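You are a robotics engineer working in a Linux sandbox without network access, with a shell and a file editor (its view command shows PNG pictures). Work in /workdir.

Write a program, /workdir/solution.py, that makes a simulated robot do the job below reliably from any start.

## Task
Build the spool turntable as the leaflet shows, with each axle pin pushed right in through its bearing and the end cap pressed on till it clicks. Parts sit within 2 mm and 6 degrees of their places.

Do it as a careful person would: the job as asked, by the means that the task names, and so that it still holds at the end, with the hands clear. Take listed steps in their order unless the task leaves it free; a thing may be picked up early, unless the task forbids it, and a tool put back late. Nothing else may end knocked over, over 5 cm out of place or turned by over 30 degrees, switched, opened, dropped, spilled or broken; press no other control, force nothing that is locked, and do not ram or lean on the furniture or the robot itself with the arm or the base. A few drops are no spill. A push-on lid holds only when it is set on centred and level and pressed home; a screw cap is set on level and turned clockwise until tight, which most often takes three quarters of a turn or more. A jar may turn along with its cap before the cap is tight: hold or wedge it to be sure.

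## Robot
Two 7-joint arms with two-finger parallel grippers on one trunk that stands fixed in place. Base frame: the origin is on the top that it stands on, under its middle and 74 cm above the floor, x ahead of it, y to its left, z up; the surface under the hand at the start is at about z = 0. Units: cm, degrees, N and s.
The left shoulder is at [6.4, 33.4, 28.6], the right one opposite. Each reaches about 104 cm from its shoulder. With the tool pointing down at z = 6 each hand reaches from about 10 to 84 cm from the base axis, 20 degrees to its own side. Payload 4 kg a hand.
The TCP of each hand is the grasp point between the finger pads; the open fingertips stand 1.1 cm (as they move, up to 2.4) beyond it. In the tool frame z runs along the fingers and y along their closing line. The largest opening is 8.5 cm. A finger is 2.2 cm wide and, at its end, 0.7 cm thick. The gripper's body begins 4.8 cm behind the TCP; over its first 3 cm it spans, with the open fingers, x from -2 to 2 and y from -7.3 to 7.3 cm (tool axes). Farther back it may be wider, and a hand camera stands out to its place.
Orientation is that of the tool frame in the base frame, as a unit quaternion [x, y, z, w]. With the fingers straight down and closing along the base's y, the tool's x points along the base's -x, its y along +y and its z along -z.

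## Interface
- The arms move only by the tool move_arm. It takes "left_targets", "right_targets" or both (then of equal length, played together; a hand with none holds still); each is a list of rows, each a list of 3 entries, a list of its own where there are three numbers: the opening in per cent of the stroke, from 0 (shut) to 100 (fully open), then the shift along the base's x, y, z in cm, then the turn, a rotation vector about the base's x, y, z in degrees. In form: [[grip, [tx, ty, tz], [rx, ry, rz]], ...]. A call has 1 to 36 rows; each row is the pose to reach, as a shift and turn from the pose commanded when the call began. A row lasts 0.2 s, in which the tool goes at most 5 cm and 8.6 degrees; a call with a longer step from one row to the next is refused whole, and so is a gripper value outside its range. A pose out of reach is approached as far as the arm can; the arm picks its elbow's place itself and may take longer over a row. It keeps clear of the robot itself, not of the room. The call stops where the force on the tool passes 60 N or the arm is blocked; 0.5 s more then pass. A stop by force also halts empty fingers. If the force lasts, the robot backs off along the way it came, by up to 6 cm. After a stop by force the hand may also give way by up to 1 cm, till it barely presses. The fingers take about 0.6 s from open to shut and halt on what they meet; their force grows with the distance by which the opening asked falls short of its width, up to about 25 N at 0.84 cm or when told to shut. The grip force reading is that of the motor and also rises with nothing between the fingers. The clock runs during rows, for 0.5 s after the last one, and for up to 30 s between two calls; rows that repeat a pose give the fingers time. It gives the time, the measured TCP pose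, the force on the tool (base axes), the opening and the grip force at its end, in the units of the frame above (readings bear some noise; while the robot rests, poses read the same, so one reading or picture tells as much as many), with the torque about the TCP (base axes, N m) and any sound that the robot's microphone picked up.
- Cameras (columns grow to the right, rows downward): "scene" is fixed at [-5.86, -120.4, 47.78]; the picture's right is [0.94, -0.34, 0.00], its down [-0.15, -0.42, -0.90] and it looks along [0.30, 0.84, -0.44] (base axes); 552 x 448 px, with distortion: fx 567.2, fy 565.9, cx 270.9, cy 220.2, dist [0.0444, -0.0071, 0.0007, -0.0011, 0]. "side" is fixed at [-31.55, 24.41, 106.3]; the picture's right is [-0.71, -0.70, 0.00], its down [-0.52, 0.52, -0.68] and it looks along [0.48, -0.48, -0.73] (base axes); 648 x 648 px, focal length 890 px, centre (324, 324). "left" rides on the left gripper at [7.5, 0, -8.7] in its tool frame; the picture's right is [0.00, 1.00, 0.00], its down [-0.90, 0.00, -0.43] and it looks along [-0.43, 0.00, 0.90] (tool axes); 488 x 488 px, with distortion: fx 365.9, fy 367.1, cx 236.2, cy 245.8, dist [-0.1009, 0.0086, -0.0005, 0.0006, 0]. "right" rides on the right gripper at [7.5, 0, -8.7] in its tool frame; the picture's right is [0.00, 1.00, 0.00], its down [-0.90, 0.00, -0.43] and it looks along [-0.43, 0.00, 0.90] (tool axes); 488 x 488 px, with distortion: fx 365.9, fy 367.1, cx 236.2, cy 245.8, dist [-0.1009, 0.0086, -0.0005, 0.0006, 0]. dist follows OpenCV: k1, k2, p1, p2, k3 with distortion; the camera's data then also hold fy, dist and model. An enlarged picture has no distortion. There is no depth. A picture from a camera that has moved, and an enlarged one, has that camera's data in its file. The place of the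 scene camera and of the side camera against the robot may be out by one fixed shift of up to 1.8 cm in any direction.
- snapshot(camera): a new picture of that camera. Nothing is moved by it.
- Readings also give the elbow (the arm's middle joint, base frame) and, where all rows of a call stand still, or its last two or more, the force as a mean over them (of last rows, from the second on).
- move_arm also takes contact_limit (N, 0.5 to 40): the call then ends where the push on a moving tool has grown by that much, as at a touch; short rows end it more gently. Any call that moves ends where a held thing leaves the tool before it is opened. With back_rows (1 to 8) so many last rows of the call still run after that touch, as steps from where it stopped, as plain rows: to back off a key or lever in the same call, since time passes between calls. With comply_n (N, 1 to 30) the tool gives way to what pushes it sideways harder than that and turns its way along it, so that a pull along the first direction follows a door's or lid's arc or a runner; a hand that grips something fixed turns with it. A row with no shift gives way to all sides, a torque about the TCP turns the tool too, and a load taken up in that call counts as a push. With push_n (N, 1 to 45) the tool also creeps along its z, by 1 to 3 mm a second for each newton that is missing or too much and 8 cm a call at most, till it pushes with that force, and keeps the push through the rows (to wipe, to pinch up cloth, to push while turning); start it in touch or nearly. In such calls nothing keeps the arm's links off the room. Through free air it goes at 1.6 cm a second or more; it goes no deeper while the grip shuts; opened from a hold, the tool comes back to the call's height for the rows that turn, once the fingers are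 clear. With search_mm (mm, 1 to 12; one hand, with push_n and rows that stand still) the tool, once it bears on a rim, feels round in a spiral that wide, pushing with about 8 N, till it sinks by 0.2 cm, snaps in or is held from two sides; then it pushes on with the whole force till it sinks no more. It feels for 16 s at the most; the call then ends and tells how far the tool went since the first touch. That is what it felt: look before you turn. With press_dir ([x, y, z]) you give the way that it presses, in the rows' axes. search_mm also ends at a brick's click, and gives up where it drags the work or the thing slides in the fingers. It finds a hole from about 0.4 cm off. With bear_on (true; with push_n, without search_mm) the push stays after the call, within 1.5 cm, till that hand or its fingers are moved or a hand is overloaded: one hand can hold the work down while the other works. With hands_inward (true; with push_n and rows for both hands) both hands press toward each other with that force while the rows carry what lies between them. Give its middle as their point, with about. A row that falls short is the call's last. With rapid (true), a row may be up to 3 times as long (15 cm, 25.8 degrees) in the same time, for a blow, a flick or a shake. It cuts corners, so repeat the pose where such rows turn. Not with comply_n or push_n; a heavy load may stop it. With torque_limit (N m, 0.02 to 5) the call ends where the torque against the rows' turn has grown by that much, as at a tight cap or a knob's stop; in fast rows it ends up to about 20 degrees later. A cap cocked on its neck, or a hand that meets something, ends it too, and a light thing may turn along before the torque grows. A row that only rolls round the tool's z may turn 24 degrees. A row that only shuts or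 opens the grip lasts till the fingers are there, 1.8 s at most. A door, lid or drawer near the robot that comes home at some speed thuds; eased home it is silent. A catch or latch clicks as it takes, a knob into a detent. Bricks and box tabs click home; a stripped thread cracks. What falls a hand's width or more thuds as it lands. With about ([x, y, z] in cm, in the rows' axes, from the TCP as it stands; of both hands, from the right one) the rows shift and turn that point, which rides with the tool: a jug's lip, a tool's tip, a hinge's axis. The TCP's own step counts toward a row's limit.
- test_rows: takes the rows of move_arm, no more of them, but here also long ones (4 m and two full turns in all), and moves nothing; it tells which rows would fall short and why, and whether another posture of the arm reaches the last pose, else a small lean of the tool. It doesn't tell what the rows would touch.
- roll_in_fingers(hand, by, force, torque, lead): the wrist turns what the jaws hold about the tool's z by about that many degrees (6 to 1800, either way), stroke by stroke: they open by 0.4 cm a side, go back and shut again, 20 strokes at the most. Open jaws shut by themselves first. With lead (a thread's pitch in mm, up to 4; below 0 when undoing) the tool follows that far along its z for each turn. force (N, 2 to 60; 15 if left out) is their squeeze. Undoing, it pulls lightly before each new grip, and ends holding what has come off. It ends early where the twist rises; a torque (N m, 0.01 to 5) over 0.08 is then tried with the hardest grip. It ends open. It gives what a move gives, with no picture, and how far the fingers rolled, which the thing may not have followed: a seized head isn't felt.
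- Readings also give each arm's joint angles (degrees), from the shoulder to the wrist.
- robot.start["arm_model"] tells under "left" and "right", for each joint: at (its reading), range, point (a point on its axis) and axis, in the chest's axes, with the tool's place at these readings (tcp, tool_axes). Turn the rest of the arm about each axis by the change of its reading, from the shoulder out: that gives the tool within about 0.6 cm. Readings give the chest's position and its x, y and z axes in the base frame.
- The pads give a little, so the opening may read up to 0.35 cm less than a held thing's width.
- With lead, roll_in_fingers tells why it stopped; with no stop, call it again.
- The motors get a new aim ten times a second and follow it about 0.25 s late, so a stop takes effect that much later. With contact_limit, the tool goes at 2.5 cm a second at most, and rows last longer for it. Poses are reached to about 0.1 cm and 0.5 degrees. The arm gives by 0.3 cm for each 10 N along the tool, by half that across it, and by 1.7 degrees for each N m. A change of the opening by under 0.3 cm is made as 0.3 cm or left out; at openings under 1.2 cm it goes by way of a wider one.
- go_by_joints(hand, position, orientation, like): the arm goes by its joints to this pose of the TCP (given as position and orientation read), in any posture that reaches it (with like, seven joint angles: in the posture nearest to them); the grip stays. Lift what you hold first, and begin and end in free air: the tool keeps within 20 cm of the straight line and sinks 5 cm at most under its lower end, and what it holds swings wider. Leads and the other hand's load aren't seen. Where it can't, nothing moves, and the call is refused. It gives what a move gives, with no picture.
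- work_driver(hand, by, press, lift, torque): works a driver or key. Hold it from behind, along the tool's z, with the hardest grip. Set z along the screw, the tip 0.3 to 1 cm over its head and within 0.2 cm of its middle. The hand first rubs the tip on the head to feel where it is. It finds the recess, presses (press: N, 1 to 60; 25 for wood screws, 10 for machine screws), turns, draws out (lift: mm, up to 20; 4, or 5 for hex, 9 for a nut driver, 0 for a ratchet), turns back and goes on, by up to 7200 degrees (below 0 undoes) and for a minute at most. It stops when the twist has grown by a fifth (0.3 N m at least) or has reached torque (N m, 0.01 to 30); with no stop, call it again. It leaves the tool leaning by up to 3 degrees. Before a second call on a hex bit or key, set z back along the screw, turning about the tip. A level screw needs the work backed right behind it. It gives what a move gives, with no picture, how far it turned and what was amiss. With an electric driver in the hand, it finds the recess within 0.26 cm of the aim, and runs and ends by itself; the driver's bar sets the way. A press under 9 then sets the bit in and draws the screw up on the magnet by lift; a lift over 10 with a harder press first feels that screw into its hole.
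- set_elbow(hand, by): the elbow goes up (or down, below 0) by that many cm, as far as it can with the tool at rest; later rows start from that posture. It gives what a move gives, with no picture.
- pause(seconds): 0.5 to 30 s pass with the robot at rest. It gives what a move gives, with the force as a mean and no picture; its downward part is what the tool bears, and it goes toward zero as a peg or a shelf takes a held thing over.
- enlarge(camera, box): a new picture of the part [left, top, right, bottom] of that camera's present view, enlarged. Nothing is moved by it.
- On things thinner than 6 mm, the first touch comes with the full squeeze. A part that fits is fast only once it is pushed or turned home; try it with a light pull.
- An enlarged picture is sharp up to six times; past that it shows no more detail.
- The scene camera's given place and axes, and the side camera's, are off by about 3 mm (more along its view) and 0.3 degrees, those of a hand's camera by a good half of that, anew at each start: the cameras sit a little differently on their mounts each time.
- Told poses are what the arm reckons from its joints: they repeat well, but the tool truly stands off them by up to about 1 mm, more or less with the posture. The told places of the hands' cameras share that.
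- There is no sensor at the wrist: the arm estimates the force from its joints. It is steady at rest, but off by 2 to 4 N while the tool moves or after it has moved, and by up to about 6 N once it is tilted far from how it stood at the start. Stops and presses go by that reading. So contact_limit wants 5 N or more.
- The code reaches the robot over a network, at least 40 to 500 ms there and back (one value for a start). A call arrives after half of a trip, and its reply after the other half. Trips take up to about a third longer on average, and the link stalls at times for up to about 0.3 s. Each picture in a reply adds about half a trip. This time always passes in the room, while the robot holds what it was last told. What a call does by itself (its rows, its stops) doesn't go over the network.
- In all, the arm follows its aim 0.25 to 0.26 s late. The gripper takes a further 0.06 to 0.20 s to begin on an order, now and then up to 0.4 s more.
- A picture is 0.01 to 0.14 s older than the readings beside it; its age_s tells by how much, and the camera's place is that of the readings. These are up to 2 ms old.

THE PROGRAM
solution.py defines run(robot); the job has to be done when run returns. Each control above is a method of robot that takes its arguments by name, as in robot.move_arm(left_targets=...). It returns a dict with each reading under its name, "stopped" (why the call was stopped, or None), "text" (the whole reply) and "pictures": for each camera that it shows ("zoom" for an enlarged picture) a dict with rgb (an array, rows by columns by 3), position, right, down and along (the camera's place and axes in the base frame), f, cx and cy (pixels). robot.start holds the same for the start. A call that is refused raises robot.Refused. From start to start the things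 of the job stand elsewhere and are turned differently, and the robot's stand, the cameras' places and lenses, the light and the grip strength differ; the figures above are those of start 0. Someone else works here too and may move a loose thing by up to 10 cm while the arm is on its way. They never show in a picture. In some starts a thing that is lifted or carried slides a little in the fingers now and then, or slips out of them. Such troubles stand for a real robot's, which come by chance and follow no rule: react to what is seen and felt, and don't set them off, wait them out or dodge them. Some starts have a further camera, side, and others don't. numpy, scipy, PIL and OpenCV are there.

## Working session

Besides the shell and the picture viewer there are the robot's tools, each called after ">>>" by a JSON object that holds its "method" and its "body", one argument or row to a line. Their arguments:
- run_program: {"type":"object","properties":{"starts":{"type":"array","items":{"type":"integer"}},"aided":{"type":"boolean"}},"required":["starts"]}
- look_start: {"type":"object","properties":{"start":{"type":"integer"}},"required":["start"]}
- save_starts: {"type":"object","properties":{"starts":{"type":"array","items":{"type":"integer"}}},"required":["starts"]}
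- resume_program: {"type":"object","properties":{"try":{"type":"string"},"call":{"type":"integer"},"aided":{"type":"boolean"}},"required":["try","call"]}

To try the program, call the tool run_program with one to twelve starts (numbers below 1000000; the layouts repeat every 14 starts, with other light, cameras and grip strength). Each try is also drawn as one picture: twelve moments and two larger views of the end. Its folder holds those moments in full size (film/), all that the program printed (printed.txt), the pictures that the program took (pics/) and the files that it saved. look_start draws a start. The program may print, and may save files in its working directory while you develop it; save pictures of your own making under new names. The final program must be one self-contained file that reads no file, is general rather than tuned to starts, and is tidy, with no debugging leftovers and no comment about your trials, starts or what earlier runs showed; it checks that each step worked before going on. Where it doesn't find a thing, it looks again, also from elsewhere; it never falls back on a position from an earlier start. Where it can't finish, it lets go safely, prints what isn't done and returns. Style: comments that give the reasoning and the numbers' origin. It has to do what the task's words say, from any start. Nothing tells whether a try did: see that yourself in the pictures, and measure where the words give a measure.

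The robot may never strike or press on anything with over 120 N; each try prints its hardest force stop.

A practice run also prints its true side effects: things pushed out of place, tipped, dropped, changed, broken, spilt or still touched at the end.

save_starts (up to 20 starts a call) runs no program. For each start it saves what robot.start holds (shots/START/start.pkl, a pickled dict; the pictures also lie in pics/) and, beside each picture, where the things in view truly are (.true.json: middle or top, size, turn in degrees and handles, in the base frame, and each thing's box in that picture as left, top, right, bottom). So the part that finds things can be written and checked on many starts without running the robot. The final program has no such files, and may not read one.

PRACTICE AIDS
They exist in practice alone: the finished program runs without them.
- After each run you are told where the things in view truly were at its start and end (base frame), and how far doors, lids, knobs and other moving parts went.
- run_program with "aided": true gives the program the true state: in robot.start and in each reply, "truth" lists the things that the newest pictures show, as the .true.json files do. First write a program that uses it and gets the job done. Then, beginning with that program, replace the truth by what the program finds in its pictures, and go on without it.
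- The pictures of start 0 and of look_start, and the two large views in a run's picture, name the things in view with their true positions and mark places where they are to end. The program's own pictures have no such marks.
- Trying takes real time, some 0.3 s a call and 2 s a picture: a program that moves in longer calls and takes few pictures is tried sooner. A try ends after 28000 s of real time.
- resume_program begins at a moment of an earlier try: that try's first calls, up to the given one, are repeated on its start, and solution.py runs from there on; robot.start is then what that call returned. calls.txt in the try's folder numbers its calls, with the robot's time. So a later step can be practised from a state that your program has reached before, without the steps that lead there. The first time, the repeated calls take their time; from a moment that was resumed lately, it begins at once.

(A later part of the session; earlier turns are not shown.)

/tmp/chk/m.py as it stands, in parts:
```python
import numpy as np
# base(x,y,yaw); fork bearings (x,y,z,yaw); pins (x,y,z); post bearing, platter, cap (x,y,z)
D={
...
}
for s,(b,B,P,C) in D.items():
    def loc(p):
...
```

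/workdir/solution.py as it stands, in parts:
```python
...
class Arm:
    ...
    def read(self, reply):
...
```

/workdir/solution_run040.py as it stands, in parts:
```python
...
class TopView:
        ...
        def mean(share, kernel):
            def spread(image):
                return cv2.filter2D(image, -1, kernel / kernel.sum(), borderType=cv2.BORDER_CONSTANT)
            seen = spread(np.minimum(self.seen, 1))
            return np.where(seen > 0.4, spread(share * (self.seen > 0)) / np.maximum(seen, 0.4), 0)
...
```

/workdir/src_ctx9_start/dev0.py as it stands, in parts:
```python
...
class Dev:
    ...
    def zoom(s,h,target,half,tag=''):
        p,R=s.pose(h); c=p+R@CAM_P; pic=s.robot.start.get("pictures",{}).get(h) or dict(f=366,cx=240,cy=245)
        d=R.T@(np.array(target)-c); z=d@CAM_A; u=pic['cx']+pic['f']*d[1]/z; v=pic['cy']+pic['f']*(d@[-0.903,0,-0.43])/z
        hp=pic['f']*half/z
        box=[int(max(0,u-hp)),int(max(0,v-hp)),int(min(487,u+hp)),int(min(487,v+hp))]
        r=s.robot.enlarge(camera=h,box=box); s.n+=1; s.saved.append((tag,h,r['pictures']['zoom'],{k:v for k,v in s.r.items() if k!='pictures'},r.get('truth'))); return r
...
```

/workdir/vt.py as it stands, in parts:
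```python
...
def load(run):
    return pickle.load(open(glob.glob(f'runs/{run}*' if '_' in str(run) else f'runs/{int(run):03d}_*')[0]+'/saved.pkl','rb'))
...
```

```bash
cd /workdir && python3 - <<'E'
import pickle,glob,numpy as np
for d in sorted(glob.glob('runs/035_start*')+glob.glob('runs/038_start*')):
    R=pickle.load(open(d+'/rec.pkl','rb'))
    if isinstance(R,dict): R=R.get('rec',R)
    out={}
    for name,zmin in (('axle pin',1.3),('ball bearing',0),('platter',3),('end cap',5)):
        for r in R[::-1]:
            t=[x['tilt'] for x in (r['truth'] or []) if x['name']==name and x['centre'][2]>zmin]
            if len(t)>=(3 if name=='axle pin' else 4 if name=='ball bearing' else 1): out[name]=t;break
    print(d[5:],out)
E
python3 - <<'E'
import glob,os,json,numpy as np
from PIL import Image, ImageDraw
ims=[]
for s in range(65,77):
    fs=sorted(glob.glob(f'/workdir/runs/040_start{s}/pics/*zoom.png'))
    # the last picture of the whole base that shows all three green pins, before the platter goes on
    best=None
    for f in fs[::-1]:
        a=np.asarray(Image.open(f).convert('RGB').resize((120,120))).astype(float); m=a.max(2)+10
        o=((a[...,0]-a[...,2])/m>0.5)&((a[...,1]-a[...,2])/m>0.15); g=(a[...,1]-np.maximum(a[...,0],a[...,2]))/m>0.2
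        if o.mean()>0.15 and g.mean()>0.008: best=f;break
    im=Image.open(best).convert('RGB').resize((330,330)); ImageDraw.Draw(im).text((4,4),f'{s} {os.path.basename(best)}',fill=(255,255,0)); ims.append(im)
M=Image.new('RGB',(1320,990))
for i,im in enumerate(ims): M.paste(im,(330*(i%4),330*(i//4)))
M.save('/workdir/pics/final_base.png')
E
```

```text
035_start53 {'axle pin': [92, 92, 92], 'ball bearing': [90, 90, 90, 0], 'platter': [0], 'end cap': [0]}
035_start54 {'axle pin': [92, 92, 92], 'ball bearing': [90, 90, 90, 0], 'platter': [0], 'end cap': [0]}
035_start55 {'axle pin': [92, 92, 92], 'ball bearing': [90, 90, 90, 0], 'platter': [0], 'end cap': [0]}
035_start56 {'axle pin': [92, 92, 92], 'ball bearing': [90, 90, 90, 0], 'platter': [0], 'end cap': [0]}
035_start57 {'axle pin': [92, 92, 92], 'ball bearing': [90, 90, 90, 0], 'platter': [0], 'end cap': [0]}
035_start58 {'axle pin': [92, 92, 92], 'ball bearing': [90, 90, 90, 0], 'platter': [0], 'end cap': [0]}
035_start59 {'axle pin': [92, 92, 92], 'ball bearing': [90, 90, 90, 0], 'platter': [0], 'end cap': [0]}
035_start60 {'axle pin': [92, 92, 92], 'ball bearing': [90, 90, 90, 0], 'platter': [0], 'end cap': [0]}
035_start61 {'axle pin': [92, 92, 92], 'ball bearing': [90, 90, 90, 0], 'platter': [0], 'end cap': [0]}
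035_start62 {'axle pin': [92, 92, 92], 'ball bearing': [90, 90, 90, 0], 'platter': [0], 'end cap': [0]}
035_start63 {'axle pin': [92, 92, 92], 'ball bearing': [90, 90, 90, 0], 'platter': [0], 'end cap': [0]}
035_start64 {'axle pin': [92, 92, 92], 'ball bearing': [90, 90, 90, 0], 'platter': [0], 'end cap': [0]}
038_start1016 {'axle pin': [92, 92, 92], 'ball bearing': [90, 90, 90, 0], 'platter': [0], 'end cap': [0]}
038_start1064 {'axle pin': [92, 92, 92], 'ball bearing': [0, 90, 90, 90], 'platter': [0], 'end cap': [0]}
038_start64 {'axle pin': [92, 92, 92], 'ball bearing': [0, 90, 90, 90], 'platter': [0], 'end cap': [0]}
```

View /workdir/pics/final_base.png

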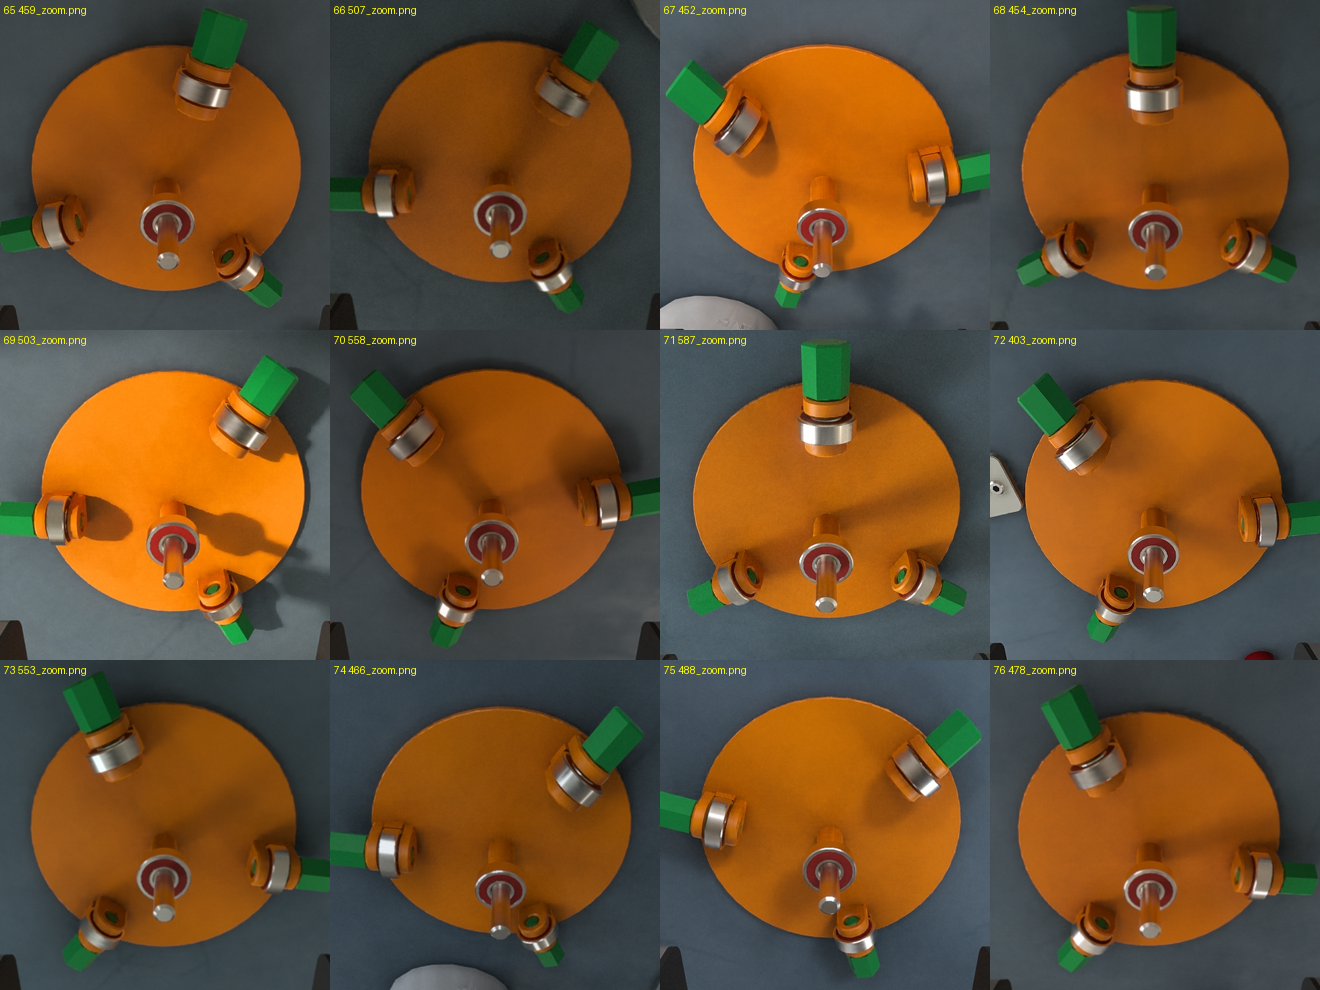

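>>> {"method": "run_program", "body": {
  "starts": [77,78,79,80,81,82,83,84,85,86,91,92],
  "aided": false
}}

```text
start 77: the program ran to its end; ended at 572 s after 429 calls; force stops 0; side effects: none; picture: runs/041_start77/film.png
truly, at the start (base frame, cm): turntable base middle [27.8, -32.8, 3.0], turned 109.0 degrees; ball bearing middle [28.9, -4.8, 1.5], turned 0.0 degrees; axle pin middle [8.2, -13.7, 0.7], turned 146.0 degrees; ball bearing middle [28.9, -8.8, 1.5], turned 0.0 degrees; axle pin middle [1.2, -14.9, 0.7], turned 180.0 degrees; ball bearing middle [28.9, -12.8, 1.5], turned 0.0 degrees; axle pin middle [11.2, -7.8, 0.7], turned 161.0 degrees; ball bearing middle [29.0, -1.4, 1.6], turned -90.0 degrees; platter middle [17.7, -52.0, 1.1], turned -180.0 degrees; end cap middle [11.3, -24.0, 0.8], turned -166.0 degrees; leaflet middle [50.6, -17.3, 13.3], turned -91.0 degrees; clogged hot end middle [20.9, 19.9, 1.5], turned -90.0 degrees
truly, at the end (base frame, cm): turntable base middle [27.9, -32.9, 3.0], turned 109.0 degrees; ball bearing middle [24.1, -29.6, 1.6], turned -131.0 degrees; axle pin middle [23.5, -29.0, 1.6], turned -116.0 degrees; ball bearing middle [32.6, -31.3, 1.6], turned -71.0 degrees; axle pin middle [26.7, -38.6, 1.6], turned 4.0 degrees; ball bearing middle [26.9, -37.8, 1.6], turned -11.0 degrees; axle pin middle [33.4, -31.0, 1.6], turned -86.0 degrees; ball bearing middle [27.9, -32.9, 3.2], turned -28.0 degrees; platter middle [27.8, -32.9, 3.8], turned -122.0 degrees; end cap middle [27.9, -32.9, 5.8], turned -143.0 degrees; leaflet middle [48.9, 37.0, 13.3], turned -90.0 degrees
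The turntable is built.

start 78: the program ran to its end; ended at 536 s after 421 calls; force stops 0; side effects: none; picture: runs/041_start78/film.png
truly, at the start (base frame, cm): turntable base middle [25.0, -21.3, 3.0], turned 7.0 degrees; ball bearing middle [28.9, 0.2, 1.5], turned 0.0 degrees; axle pin middle [20.7, -10.4, 0.7], turned -164.0 degrees; ball bearing middle [28.9, -3.8, 1.5], turned 0.0 degrees; axle pin middle [6.0, -11.1, 0.7], turned 165.0 degrees; ball bearing middle [28.9, -7.8, 1.5], turned 0.0 degrees; axle pin middle [17.1, -3.8, 0.7], turned 166.0 degrees; ball bearing middle [29.0, 3.6, 1.6], turned -90.0 degrees; platter middle [26.8, -42.8, 1.1], turned 174.0 degrees; end cap middle [16.3, -45.7, 0.8], turned 170.0 degrees; leaflet middle [49.4, -17.5, 13.3], turned -96.0 degrees
truly, at the end (base frame, cm): turntable base middle [24.9, -21.4, 3.0], turned 6.0 degrees; ball bearing middle [25.4, -26.4, 1.6], turned 7.0 degrees; axle pin middle [29.6, -18.0, 1.6], turned -69.0 degrees; ball bearing middle [20.3, -19.3, 1.6], turned 66.0 degrees; axle pin middle [25.4, -27.2, 1.6], turned 122.0 degrees; ball bearing middle [28.9, -18.5, 1.6], turned -54.0 degrees; axle pin middle [19.5, -19.0, 1.6], turned 50.0 degrees; ball bearing middle [24.9, -21.4, 3.2], turned -22.0 degrees; platter middle [24.9, -21.4, 3.8], turned -119.0 degrees; end cap middle [24.9, -21.4, 5.8], turned -133.0 degrees; leaflet middle [48.9, 42.0, 13.3], turned -90.0 degrees
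The turntable is built.

start 79: the program ran to its end; ended at 893 s after 500 calls; force stops 0; side effects: none; picture: runs/041_start79/film.png
truly, at the start (base frame, cm): turntable base middle [28.4, -39.8, 3.0], turned 145.0 degrees; ball bearing middle [28.9, -14.8, 1.5], turned 0.0 degrees; axle pin middle [15.8, -32.4, 0.7], turned 156.0 degrees; ball bearing middle [28.9, -18.8, 1.5], turned 0.0 degrees; axle pin middle [19.0, -24.9, 0.7], turned -170.0 degrees; ball bearing middle [28.9, -22.8, 1.5], turned 0.0 degrees; axle pin middle [13.0, -12.7, 0.7], turned -165.0 degrees; ball bearing middle [29.0, -11.4, 1.6], turned -90.0 degrees; platter middle [6.1, -62.6, 1.1], turned 17.0 degrees; end cap middle [15.1, -45.2, 0.8], turned 122.0 degrees; leaflet middle [50.1, -35.3, 13.3], turned -93.0 degrees; leaflet middle [48.9, 27.0, 13.3], turned -90.0 degrees
truly, at the end (base frame, cm): turntable base middle [30.9, -37.0, 3.0], turned -95.0 degrees; ball bearing middle [33.7, -32.9, 1.6], turned -35.0 degrees; axle pin middle [33.4, -42.2, 1.6], turned -171.0 degrees; ball bearing middle [33.0, -41.5, 1.6], turned 26.0 degrees; axle pin middle [34.2, -32.2, 1.6], turned -69.0 degrees; ball bearing middle [25.9, -36.6, 1.6], turned 85.0 degrees; axle pin middle [25.0, -36.5, 1.6], turned 69.0 degrees; ball bearing middle [30.8, -37.0, 3.2], turned -116.0 degrees; platter middle [30.8, -37.0, 3.8], turned 95.0 degrees; end cap middle [30.9, -37.0, 5.8], turned 120.0 degrees; clamp nut middle [25.3, 25.6, 7.0], turned -90.0 degrees; leaflet middle [48.9, 27.0, 13.3], turned -90.0 degrees; fan shroud middle [22.8, 27.0, 5.0], turned -90.0 degrees
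The turntable is built.

start 80: the program ran to its end; ended at 761 s after 521 calls; force stops 0; side effects: none; picture: runs/041_start80/film.png
truly, at the start (base frame, cm): turntable base middle [22.6, -44.0, 3.0], turned 3.0 degrees; ball bearing middle [28.9, -14.8, 1.5], turned 0.0 degrees; axle pin middle [23.4, -23.9, 0.7], turned -175.0 degrees; ball bearing middle [28.9, -18.8, 1.5], turned 0.0 degrees; axle pin middle [9.0, -21.2, 0.7], turned 152.0 degrees; ball bearing middle [28.9, -22.8, 1.5], turned 0.0 degrees; axle pin middle [3.6, -14.8, 0.7], turned -163.0 degrees; ball bearing middle [29.0, -11.4, 1.6], turned -90.0 degrees; platter middle [28.4, -62.0, 1.1], turned -24.0 degrees; end cap middle [4.3, -55.3, 0.8], turned -172.0 degrees; leaflet middle [50.1, -35.7, 13.3], turned -86.0 degrees; leaflet middle [48.9, 27.0, 13.3], turned -90.0 degrees; clogged hot end middle [20.9, 9.9, 1.5], turned -90.0 degrees
truly, at the end (base frame, cm): turntable base middle [28.0, -39.0, 3.0], turned -137.0 degrees; ball bearing middle [24.6, -35.3, 1.6], turned 43.0 degrees; axle pin middle [24.0, -34.7, 1.6], turned -121.0 degrees; ball bearing middle [26.5, -43.7, 1.6], turned 159.0 degrees; ball bearing middle [32.9, -37.9, 1.6], turned 103.0 degrees; axle pin middle [26.3, -44.5, 1.6], turned -2.0 degrees; ball bearing middle [28.0, -39.0, 3.2], turned -121.0 degrees; platter middle [27.9, -39.0, 3.8], turned 50.0 degrees; end cap middle [28.0, -39.0, 5.8], turned -100.0 degrees; scrap tray middle [23.0, 47.0, 1.3], turned -87.0 degrees; clamp nut middle [25.3, 25.6, 7.0], turned -90.0 degrees; leaflet middle [48.9, 27.0, 13.3], turned -90.0 degrees; fan shroud middle [22.8, 27.0, 5.0], turned -90.0 degrees
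The turntable is built.

start 81: the program ran to its end; ended at 861 s after 597 calls; force stops 0; side effects: none; picture: runs/041_start81/film.png
truly, at the start (base frame, cm): turntable base middle [21.6, -29.7, 3.0], turned 56.0 degrees; ball bearing middle [28.9, -4.8, 1.5], turned 0.0 degrees; axle pin middle [12.2, -13.6, 0.7], turned 154.0 degrees; ball bearing middle [28.9, -8.8, 1.5], turned 0.0 degrees; axle pin middle [22.1, -17.9, 0.7], turned 163.0 degrees; ball bearing middle [28.9, -12.8, 1.5], turned 0.0 degrees; axle pin middle [22.5, -11.4, 0.7], turned -140.0 degrees; ball bearing middle [29.0, -1.4, 1.6], turned -90.0 degrees; platter middle [14.6, -53.2, 1.1], turned -21.0 degrees; end cap middle [-0.3, -21.5, 0.8], turned -46.0 degrees; leaflet middle [46.9, -25.2, 13.3], turned -90.0 degrees; clogged hot end middle [20.9, 19.9, 1.5], turned -90.0 degrees; leaflet middle [48.9, 37.0, 13.3], turned -90.0 degrees
truly, at the end (base frame, cm): turntable base middle [21.1, -29.8, 3.0], turned -84.0 degrees; ball bearing middle [16.2, -30.4, 1.6], turned 96.0 degrees; axle pin middle [23.5, -24.5, 1.6], turned 172.0 degrees; ball bearing middle [23.1, -25.3, 1.6], turned 156.0 degrees; axle pin middle [24.6, -34.6, 1.6], turned 51.0 degrees; ball bearing middle [24.1, -33.9, 1.6], turned 36.0 degrees; axle pin middle [15.3, -30.5, 1.6], turned 82.0 degrees; ball bearing middle [21.2, -29.9, 3.2], turned 109.0 degrees; platter middle [21.2, -29.9, 3.8], turned 9.0 degrees; end cap middle [21.1, -29.8, 5.8], turned -167.0 degrees; leaflet middle [48.9, 37.0, 13.3], turned -90.0 degrees
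Trying again: the cap stuck 0.7 cm short of its place.
The turntable is built.

start 82: the program ran to its end; ended at 659 s after 472 calls; force stops 0; side effects: none; picture: runs/041_start82/film.png
truly, at the start (base frame, cm): turntable base middle [19.1, -32.9, 3.0], turned 102.0 degrees; ball bearing middle [28.9, -9.8, 1.5], turned 0.0 degrees; axle pin middle [17.3, -18.8, 0.7], turned -179.0 degrees; ball bearing middle [28.9, -13.8, 1.5], turned 0.0 degrees; axle pin middle [23.6, -20.1, 0.7], turned -176.0 degrees; ball bearing middle [28.9, -17.8, 1.5], turned 0.0 degrees; axle pin middle [5.8, -18.3, 0.7], turned 157.0 degrees; ball bearing middle [29.0, -6.4, 1.6], turned -90.0 degrees; platter middle [24.8, -53.7, 1.1], turned 19.0 degrees; end cap middle [-1.6, -37.5, 0.8], turned 87.0 degrees; leaflet middle [44.1, -21.4, 13.3], turned -86.0 degrees; clogged hot end middle [20.9, 14.9, 1.5], turned -90.0 degrees
truly, at the end (base frame, cm): turntable base middle [22.0, -30.1, 3.0], turned 102.0 degrees; ball bearing middle [18.7, -26.4, 1.6], turned -138.0 degrees; axle pin middle [18.1, -25.7, 1.6], turned 26.0 degrees; ball bearing middle [20.4, -34.8, 1.6], turned -18.0 degrees; axle pin middle [27.7, -28.9, 1.6], turned -93.0 degrees; ball bearing middle [26.9, -29.0, 1.6], turned 102.0 degrees; axle pin middle [20.1, -35.6, 1.6], turned 146.0 degrees; ball bearing middle [22.0, -30.0, 3.2], turned 75.0 degrees; platter middle [22.0, -30.0, 3.8], turned 136.0 degrees; end cap middle [22.0, -30.1, 5.8], turned 46.0 degrees; leaflet middle [48.9, 32.0, 13.3], turned -90.0 degrees; fan shroud middle [22.8, 32.0, 5.0], turned -90.0 degrees; new hot end middle [20.9, 32.0, 4.4], turned -90.0 degrees
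The turntable is built.

start 83: the program ran to its end; ended at 654 s after 493 calls; force stops 0; side effects: none; picture: runs/041_start83/film.png
truly, at the start (base frame, cm): turntable base middle [22.3, -39.5, 3.0], turned -72.0 degrees; ball bearing middle [28.9, -14.8, 1.5], turned 0.0 degrees; axle pin middle [11.0, -26.4, 0.7], turned 168.0 degrees; ball bearing middle [28.9, -18.8, 1.5], turned 0.0 degrees; axle pin middle [18.8, -27.0, 0.7], turned 179.0 degrees; ball bearing middle [28.9, -22.8, 1.5], turned 0.0 degrees; axle pin middle [19.5, -20.0, 0.7], turned 177.0 degrees; ball bearing middle [29.0, -11.4, 1.6], turned -90.0 degrees; platter middle [17.9, -58.9, 1.1], turned 108.0 degrees; end cap middle [6.5, -44.6, 0.8], turned 145.0 degrees; leaflet middle [50.8, -33.9, 13.3], turned -88.0 degrees; leaflet middle [48.9, 27.0, 13.3], turned -90.0 degrees
truly, at the end (base frame, cm): turntable base middle [29.6, -39.8, 3.0], turned 47.0 degrees; ball bearing middle [30.8, -34.9, 1.6], turned -13.0 degrees; axle pin middle [33.9, -43.7, 1.6], turned -134.0 degrees; ball bearing middle [33.3, -43.1, 1.6], turned 47.0 degrees; axle pin middle [24.0, -41.4, 1.6], turned 92.0 degrees; ball bearing middle [24.9, -41.2, 1.6], turned 107.0 degrees; axle pin middle [31.0, -34.1, 1.6], turned -177.0 degrees; ball bearing middle [29.6, -39.7, 3.2], turned -126.0 degrees; platter middle [29.6, -39.7, 3.8], turned 167.0 degrees; end cap middle [29.6, -39.8, 5.8], turned -151.0 degrees; scrap tray middle [23.0, 47.0, 1.3], turned -87.0 degrees; leaflet middle [48.9, 27.0, 13.3], turned -90.0 degrees
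Trying again: the pin is not where it was.
The turntable is built.

start 84: the program ran to its end; ended at 764 s after 535 calls; force stops 0; side effects: none; picture: runs/041_start84/film.png
truly, at the start (base frame, cm): turntable base middle [24.8, -51.1, 3.0], turned -139.0 degrees; ball bearing middle [28.9, -24.8, 1.5], turned 0.0 degrees; axle pin middle [18.9, -33.8, 0.7], turned -141.0 degrees; ball bearing middle [28.9, -28.8, 1.5], turned 0.0 degrees; axle pin middle [19.1, -29.1, 0.7], turned -175.0 degrees; ball bearing middle [28.9, -32.8, 1.5], turned 0.0 degrees; axle pin middle [18.8, -18.4, 0.7], turned -166.0 degrees; ball bearing middle [29.0, -21.4, 1.6], turned -90.0 degrees; platter middle [37.1, -73.6, 1.1], turned 112.0 degrees; end cap middle [10.5, -63.4, 0.8], turned -25.0 degrees; leaflet middle [48.9, 17.0, 13.3], turned -90.0 degrees; clamp nut middle [25.3, 15.6, 7.0], turned -90.0 degrees; clogged hot end middle [20.9, -0.1, 1.5], turned -90.0 degrees; fan shroud middle [22.8, 17.0, 5.0], turned -90.0 degrees; leaflet middle [48.1, -38.3, 13.3], turned -88.0 degrees
truly, at the end (base frame, cm): turntable base middle [24.9, -54.7, 3.0], turned 126.0 degrees; ball bearing middle [28.9, -51.8, 1.6], turned 126.0 degrees; axle pin middle [29.6, -51.3, 1.6], turned -57.0 degrees; ball bearing middle [25.4, -59.7, 1.6], turned -174.0 degrees; axle pin middle [25.5, -60.5, 1.6], turned 170.0 degrees; ball bearing middle [20.3, -52.7, 1.6], turned -113.0 degrees; axle pin middle [19.5, -52.4, 1.6], turned 51.0 degrees; ball bearing middle [24.9, -54.8, 3.2], turned -113.0 degrees; platter middle [24.9, -54.8, 3.8], turned -129.0 degrees; end cap middle [24.9, -54.7, 5.8], turned 109.0 degrees; scrap tray middle [23.0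, 37.0, 1.3], turned -87.0 degrees
The turntable is built.

start 85: the program ran to its end; ended at 564 s after 447 calls; force stops 0; side effects: none; picture: runs/041_start85/film.png
truly, at the start (base frame, cm): turntable base middle [28.0, -30.8, 3.0], turned 118.0 degrees; ball bearing middle [28.9, -9.8, 1.5], turned 0.0 degrees; axle pin middle [17.6, -18.2, 0.7], turned 146.0 degrees; ball bearing middle [28.9, -13.8, 1.5], turned 0.0 degrees; axle pin middle [1.5, -21.8, 0.7], turned 151.0 degrees; ball bearing middle [28.9, -17.8, 1.5], turned 0.0 degrees; axle pin middle [6.9, -13.7, 0.7], turned -153.0 degrees; ball bearing middle [29.0, -6.4, 1.6], turned -90.0 degrees; platter middle [28.9, -49.6, 1.1], turned -12.0 degrees; end cap middle [16.5, -56.6, 0.8], turned 154.0 degrees; leaflet middle [49.5, -36.9, 13.3], turned -90.0 degrees
truly, at the end (base frame, cm): turntable base middle [28.2, -30.9, 3.0], turned 118.0 degrees; ball bearing middle [23.9, -28.2, 1.6], turned 58.0 degrees; axle pin middle [33.3, -28.1, 1.6], turned 133.0 degrees; ball bearing middle [28.0, -35.8, 1.6], turned 179.0 degrees; axle pin middle [23.2, -27.8, 1.6], turned -117.0 degrees; ball bearing middle [32.6, -28.5, 1.6], turned 120.0 degrees; axle pin middle [28.0, -36.7, 1.6], turned 14.0 degrees; ball bearing middle [28.1, -30.8, 3.2], turned 139.0 degrees; platter middle [28.1, -30.8, 3.8], turned 40.0 degrees; end cap middle [28.2, -30.9, 5.8], turned -138.0 degrees; leaflet middle [48.9, 32.0, 13.3], turned -90.0 degrees
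The turntable is built.

start 86: the program ran to its end; ended at 649 s after 427 calls; force stops 0; side effects: none; picture: runs/041_start86/film.png
truly, at the start (base frame, cm): turntable base middle [25.7, -22.5, 3.0], turned 112.0 degrees; ball bearing middle [28.9, -4.8, 1.5], turned 0.0 degrees; axle pin middle [11.8, -15.6, 0.7], turned -155.0 degrees; ball bearing middle [28.9, -8.8, 1.5], turned 0.0 degrees; axle pin middle [1.0, -17.5, 0.7], turned -141.0 degrees; ball bearing middle [28.9, -12.8, 1.5], turned 0.0 degrees; axle pin middle [17.4, -0.4, 0.7], turned 165.0 degrees; ball bearing middle [29.0, -1.4, 1.6], turned -90.0 degrees; platter middle [15.2, -52.8, 1.1], turned -169.0 degrees; end cap middle [12.8, -26.8, 0.8], turned -71.0 degrees; leaflet middle [49.4, -30.3, 13.3], turned -85.0 degrees; clogged hot end middle [20.9, 19.9, 1.5], turned -90.0 degrees
truly, at the end (base frame, cm): turntable base middle [25.7, -22.5, 3.0], turned 112.0 degrees; ball bearing middle [25.0, -27.4, 1.6], turned -8.0 degrees; axle pin middle [24.9, -28.2, 1.6], turned 7.0 degrees; ball bearing middle [21.8, -19.4, 1.6], turned 52.0 degrees; axle pin middle [21.1, -18.9, 1.6], turned -113.0 degrees; ball bearing middle [30.3, -20.6, 1.6], turned 112.0 degrees; axle pin middle [31.1, -20.3, 1.6], turned 129.0 degrees; ball bearing middle [25.7, -22.4, 3.2], turned -13.0 degrees; platter middle [25.7, -22.4, 3.8], turned -59.0 degrees; end cap middle [25.7, -22.5, 5.8], turned -32.0 degrees; leaflet middle [48.9, 37.0, 13.3], turned -90.0 degrees
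The turntable is built.

start 91: the program ran to its end; ended at 810 s after 530 calls; force stops 0; side effects: none; picture: runs/041_start91/film.png
truly, at the start (base frame, cm): turntable base middle [27.8, -32.8, 3.0], turned 109.0 degrees; ball bearing middle [28.9, -4.8, 1.5], turned 0.0 degrees; axle pin middle [8.2, -13.7, 0.7], turned 146.0 degrees; ball bearing middle [28.9, -8.8, 1.5], turned 0.0 degrees; axle pin middle [1.2, -14.9, 0.7], turned 180.0 degrees; ball bearing middle [28.9, -12.8, 1.5], turned 0.0 degrees; axle pin middle [11.2, -7.8, 0.7], turned 161.0 degrees; ball bearing middle [29.0, -1.4, 1.6], turned -90.0 degrees; platter middle [17.7, -52.0, 1.1], turned -180.0 degrees; end cap middle [11.3, -24.0, 0.8], turned -166.0 degrees; leaflet middle [50.6, -17.3, 13.3], turned -91.0 degrees; clogged hot end middle [20.9, 19.9, 1.5], turned -90.0 degrees
truly, at the end (base frame, cm): turntable base middle [27.8, -33.4, 3.0], turned -11.0 degrees; ball bearing middle [32.5, -31.8, 1.6], turned -71.0 degrees; axle pin middle [33.3, -31.5, 1.6], turned -86.0 degrees; ball bearing middle [26.8, -38.3, 1.6], turned -11.0 degrees; axle pin middle [26.6, -39.1, 1.6], turned 153.0 degrees; ball bearing middle [24.0, -30.1, 1.6], turned 49.0 degrees; axle pin middle [23.4, -29.6, 1.6], turned -14.0 degrees; ball bearing middle [27.8, -33.4, 3.2], turned 14.0 degrees; platter middle [27.7, -33.4, 3.8], turned -121.0 degrees; end cap middle [27.8, -33.4, 5.8], turned -34.0 degrees; leaflet middle [48.9, 37.0, 13.3], turned -90.0 degrees
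Trying again: the left arm stopped: stopped in row 12 (left hand): the held thing left the tool; the commanded pose is now the measured one.
The turntable is built.

start 92: the program ran to its end; ended at 588 s after 502 calls; force stops 0; side effects: none; picture: runs/041_start92/film.png
truly, at the start (base frame, cm): turntable base middle [25.0, -21.3, 3.0], turned 7.0 degrees; ball bearing middle [28.9, 0.2, 1.5], turned 0.0 degrees; axle pin middle [20.7, -10.4, 0.7], turned -164.0 degrees; ball bearing middle [28.9, -3.8, 1.5], turned 0.0 degrees; axle pin middle [6.0, -11.1, 0.7], turned 165.0 degrees; ball bearing middle [28.9, -7.8, 1.5], turned 0.0 degrees; axle pin middle [17.1, -3.8, 0.7], turned 166.0 degrees; ball bearing middle [29.0, 3.6, 1.6], turned -90.0 degrees; platter middle [26.8, -42.8, 1.1], turned 174.0 degrees; end cap middle [16.3, -45.7, 0.8], turned 170.0 degrees; leaflet middle [49.4, -17.5, 13.3], turned -96.0 degrees
truly, at the end (base frame, cm): turntable base middle [25.1, -21.3, 3.0], turned 6.0 degrees; ball bearing middle [25.6, -26.3, 1.6], turned 6.0 degrees; axle pin middle [25.7, -27.1, 1.6], turned 142.0 degrees; ball bearing middle [20.6, -19.3, 1.6], turned 66.0 degrees; axle pin middle [29.8, -17.9, 1.6], turned 141.0 degrees; ball bearing middle [29.1, -18.4, 1.6], turned 126.0 degrees; axle pin middle [19.8, -18.9, 1.6], turned 51.0 degrees; ball bearing middle [25.1, -21.3, 3.2], turned 49.0 degrees; platter middle [25.1, -21.3, 3.8], turned -133.0 degrees; end cap middle [25.1, -21.3, 5.8], turned 164.0 degrees; leaflet middle [48.9, 42.0, 13.3], turned -90.0 degrees
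Trying again: the right arm stopped: stopped in row 8 (right hand): the held thing left the tool; the commanded pose is now the measured one.
The turntable is built.
```

```bash
cd /workdir && python3 - <<'E'
import re
src=open('/tmp/chk/m.py').read()
D='''D={
77:((27.9,-32.9,109),[(24.1,-29.6,1.6,-131),(32.6,-31.3,1.6,-71),(26.9,-37.8,1.6,-11)],[(23.5,-29.0,1.6),(26.7,-38.6,1.6),(33.4,-31.0,1.6)],[(27.9,-32.9,3.2),(27.8,-32.9,3.8),(27.9,-32.9,5.8)]),
78:((24.9,-21.4,6),[(25.4,-26.4,1.6,7),(20.3,-19.3,1.6,66),(28.9,-18.5,1.6,-54)],[(29.6,-18.0,1.6),(25.4,-27.2,1.6),(19.5,-19.0,1.6)],[(24.9,-21.4,3.2),(24.9,-21.4,3.8),(24.9,-21.4,5.8)]),
79:((30.9,-37.0,-95),[(33.7,-32.9,1.6,-35),(33.0,-41.5,1.6,26),(25.9,-36.6,1.6,85)],[(33.4,-42.2,1.6),(34.2,-32.2,1.6),(25.0,-36.5,1.6)],[(30.8,-37.0,3.2),(30.8,-37.0,3.8),(30.9,-37.0,5.8)]),
80:((28.0,-39.0,-137),[(24.6,-35.3,1.6,43),(26.5,-43.7,1.6,159),(32.9,-37.9,1.6,103)],[(24.0,-34.7,1.6),(26.3,-44.5,1.6)],[(28.0,-39.0,3.2),(27.9,-39.0,3.8),(28.0,-39.0,5.8)]),
81:((21.1,-29.8,-84),[(16.2,-30.4,1.6,96),(23.1,-25.3,1.6,156),(24.1,-33.9,1.6,36)],[(23.5,-24.5,1.6),(24.6,-34.6,1.6),(15.3,-30.5,1.6)],[(21.2,-29.9,3.2),(21.2,-29.9,3.8),(21.1,-29.8,5.8)]),
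82:((22.0,-30.1,102),[(18.7,-26.4,1.6,-138),(20.4,-34.8,1.6,-18),(26.9,-29.0,1.6,102)],[(18.1,-25.7,1.6),(27.7,-28.9,1.6),(20.1,-35.6,1.6)],[(22.0,-30.0,3.2),(22.0,-30.0,3.8),(22.0,-30.1,5.8)]),
83:((29.6,-39.8,47),[(30.8,-34.9,1.6,-13),(33.3,-43.1,1.6,47),(24.9,-41.2,1.6,107)],[(33.9,-43.7,1.6),(24.0,-41.4,1.6),(31.0,-34.1,1.6)],[(29.6,-39.7,3.2),(29.6,-39.7,3.8),(29.6,-39.8,5.8)]),
84:((24.9,-54.7,126),[(28.9,-51.8,1.6,126),(25.4,-59.7,1.6,-174),(20.3,-52.7,1.6,-113)],[(29.6,-51.3,1.6),(25.5,-60.5,1.6),(19.5,-52.4,1.6)],[(24.9,-54.8,3.2),(24.9,-54.8,3.8),(24.9,-54.7,5.8)]),
85:((28.2,-30.9,118),[(23.9,-28.2,1.6,58),(28.0,-35.8,1.6,179),(32.6,-28.5,1.6,120)],[(33.3,-28.1,1.6),(23.2,-27.8,1.6),(28.0,-36.7,1.6)],[(28.1,-30.8,3.2),(28.1,-30.8,3.8),(28.2,-30.9,5.8)]),
86:((25.7,-22.5,112),[(25.0,-27.4,1.6,-8),(21.8,-19.4,1.6,52),(30.3,-20.6,1.6,112)],[(24.9,-28.2,1.6),(21.1,-18.9,1.6),(31.1,-20.3,1.6)],[(25.7,-22.4,3.2),(25.7,-22.4,3.8),(25.7,-22.5,5.8)]),
91:((27.8,-33.4,-11),[(32.5,-31.8,1.6,-71),(26.8,-38.3,1.6,-11),(24.0,-30.1,1.6,49)],[(33.3,-31.5,1.6),(26.6,-39.1,1.6),(23.4,-29.6,1.6)],[(27.8,-33.4,3.2),(27.7,-33.4,3.8),(27.8,-33.4,5.8)]),
92:((25.1,-21.3,6),[(25.6,-26.3,1.6,6),(20.6,-19.3,1.6,66),(29.1,-18.4,1.6,126)],[(25.7,-27.1,1.6),(29.8,-17.9,1.6),(19.8,-18.9,1.6)],[(25.1,-21.3,3.2),(25.1,-21.3,3.8),(25.1,-21.3,5.8)]),
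}
'''
exec('import numpy as np\n'+D+src[src.index('for s,(b'):])
E
python3 - <<'E'
import glob,os,numpy as np
from PIL import Image, ImageDraw
def tile(f,s,n=330):
    im=Image.open(f).convert('RGB').resize((n,n)); ImageDraw.Draw(im).text((4,4),f'{s} {os.path.basename(f)}',fill=(255,255,0)); return im
ims=[]
for s in [*range(77,87),91,92]:
    for f in sorted(glob.glob(f'/workdir/runs/041_start{s}/pics/*zoom.png'))[::-1]:
        a=np.asarray(Image.open(f).convert('RGB').resize((120,120))).astype(float); m=a.max(2)+10
        o=((a[...,0]-a[...,2])/m>0.5)&((a[...,1]-a[...,2])/m>0.15); g=(a[...,1]-np.maximum(a[...,0],a[...,2]))/m>0.2
        if o.mean()>0.15 and g.mean()>0.008: break
    ims.append(tile(f,s))
ims+=[tile(f,80) for f in sorted(glob.glob('/workdir/runs/041_start80/pics/*zoom.png'))[-4:]]
M=Image.new('RGB',(1320,1320))
for i,im in enumerate(ims): M.paste(im,(330*(i%4),330*(i//4)))
M.save('/workdir/pics/final_base2.png')
E
cmp solution.py runs/041_start80/solution.py && cmp solution.py runs/040_start65/solution.py && echo "solution.py is the tested file"; grep -nE "open\(|pickle|truth|aided|TODO|debug" solution.py
```

```text
77 forks [0, 1, 2] [0, 1, 2] bearing mm 0.5 deg 0 | pin mm 1.0 r [5.88 5.82 5.82] | stack mm 1.0 [3.2, 3.8, 5.8]
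78 forks [0, 1, 2] [0, 1, 2] bearing mm 0.7 deg 1 | pin mm 1.1 r [5.8  5.82 5.91] | stack mm 0.0 [3.2, 3.8, 5.8]
79 forks [0, 1, 2] [0, 1, 2] bearing mm 0.7 deg 1 | pin mm 1.2 r [5.77 5.82 5.92] | stack mm 1.0 [3.2, 3.8, 5.8]
80 forks [0, 1, 2] [0, 2] bearing mm 0.9 deg 4 | pin mm 0.7 r [5.87 5.76] | stack mm 1.0 [3.2, 3.8, 5.8]
81 forks [0, 1, 2] [0, 1, 2] bearing mm 1.1 deg 0 | pin mm 1.4 r [5.82 5.94 5.84] | stack mm 1.4 [3.2, 3.8, 5.8]
82 forks [0, 1, 2] [0, 1, 2] bearing mm 0.8 deg 0 | pin mm 1.1 r [5.88 5.82 5.82] | stack mm 1.0 [3.2, 3.8, 5.8]
83 forks [0, 1, 2] [0, 1, 2] bearing mm 1.2 deg 0 | pin mm 1.1 r [5.8  5.82 5.87] | stack mm 1.0 [3.2, 3.8, 5.8]
84 forks [0, 1, 2] [0, 1, 2] bearing mm 0.6 deg 1 | pin mm 1.2 r [5.8  5.83 5.87] | stack mm 1.0 [3.2, 3.8, 5.8]
85 forks [0, 1, 2] [0, 1, 2] bearing mm 1.0 deg 2 | pin mm 0.9 r [5.82 5.88 5.8 ] | stack mm 1.4 [3.2, 3.8, 5.8]
86 forks [0, 1, 2] [0, 1, 2] bearing mm 0.5 deg 0 | pin mm 0.4 r [5.76 5.84 5.83] | stack mm 1.0 [3.2, 3.8, 5.8]
91 forks [0, 1, 2] [0, 1, 2] bearing mm 0.5 deg 0 | pin mm 0.9 r [5.82 5.82 5.81] | stack mm 1.0 [3.2, 3.8, 5.8]
92 forks [0, 1, 2] [0, 1, 2] bearing mm 0.8 deg 0 | pin mm 0.4 r [5.83 5.8  5.82] | stack mm 0.0 [3.2, 3.8, 5.8]
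solution.py is the tested file
```

View /workdir/pics/final_base2.png

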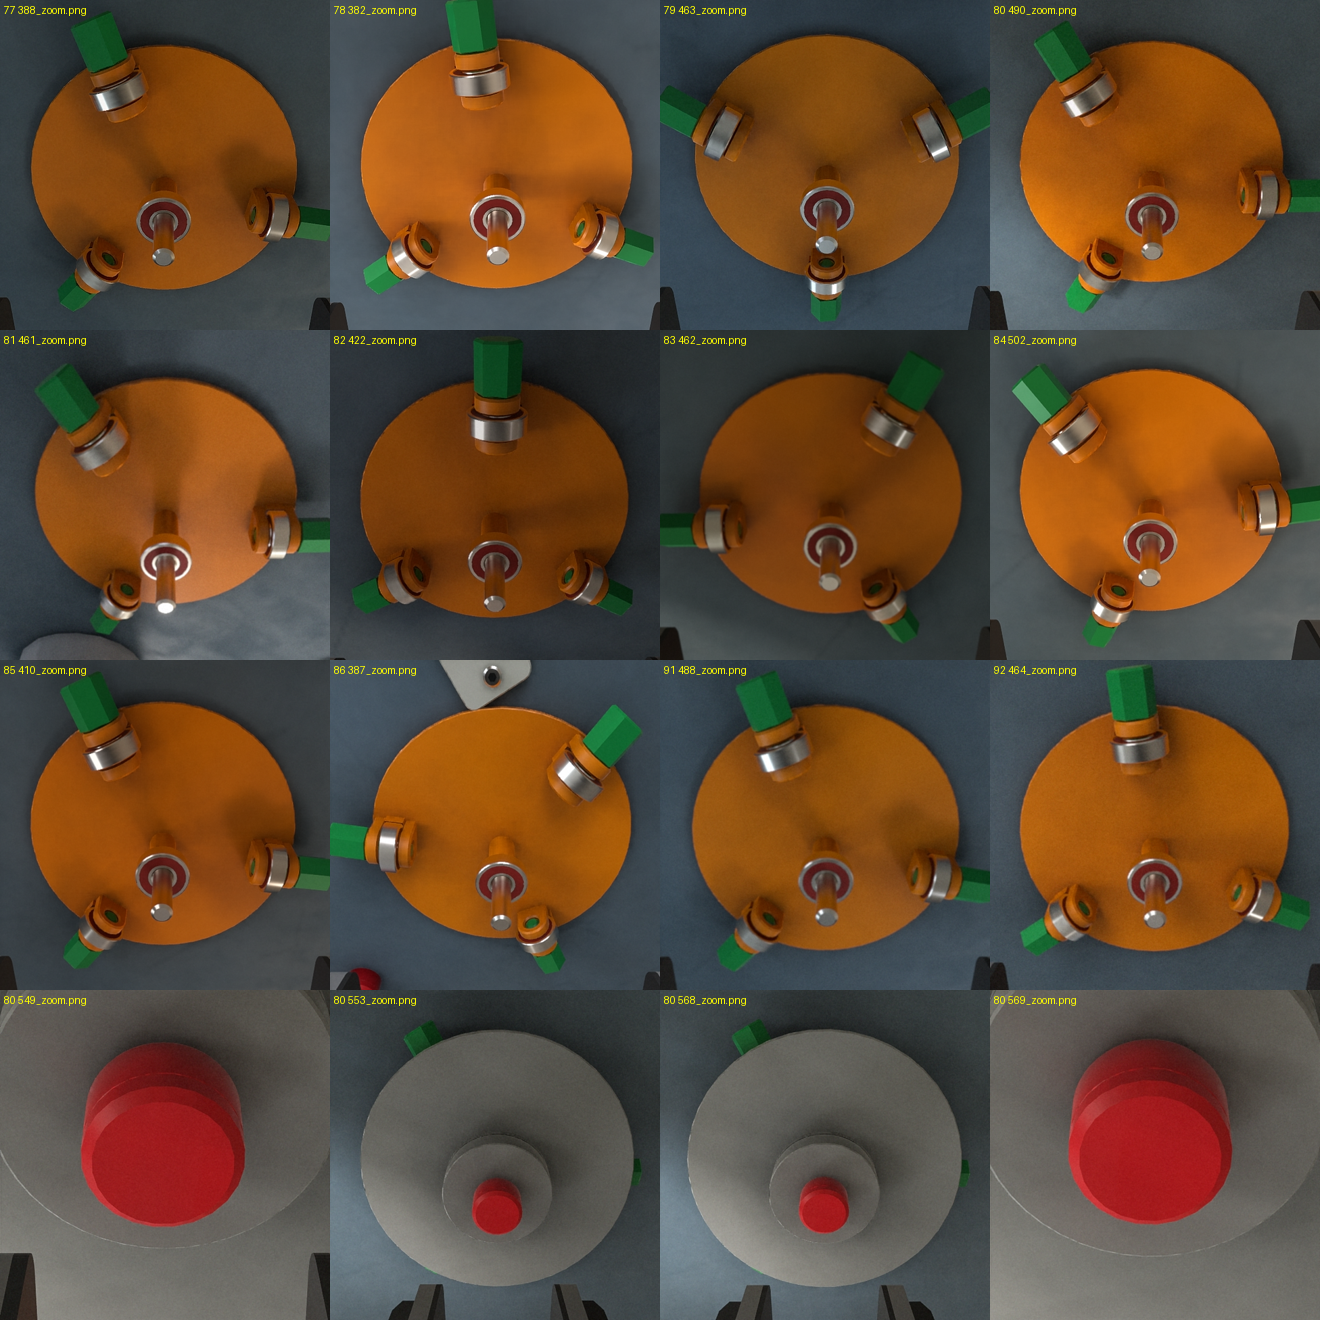

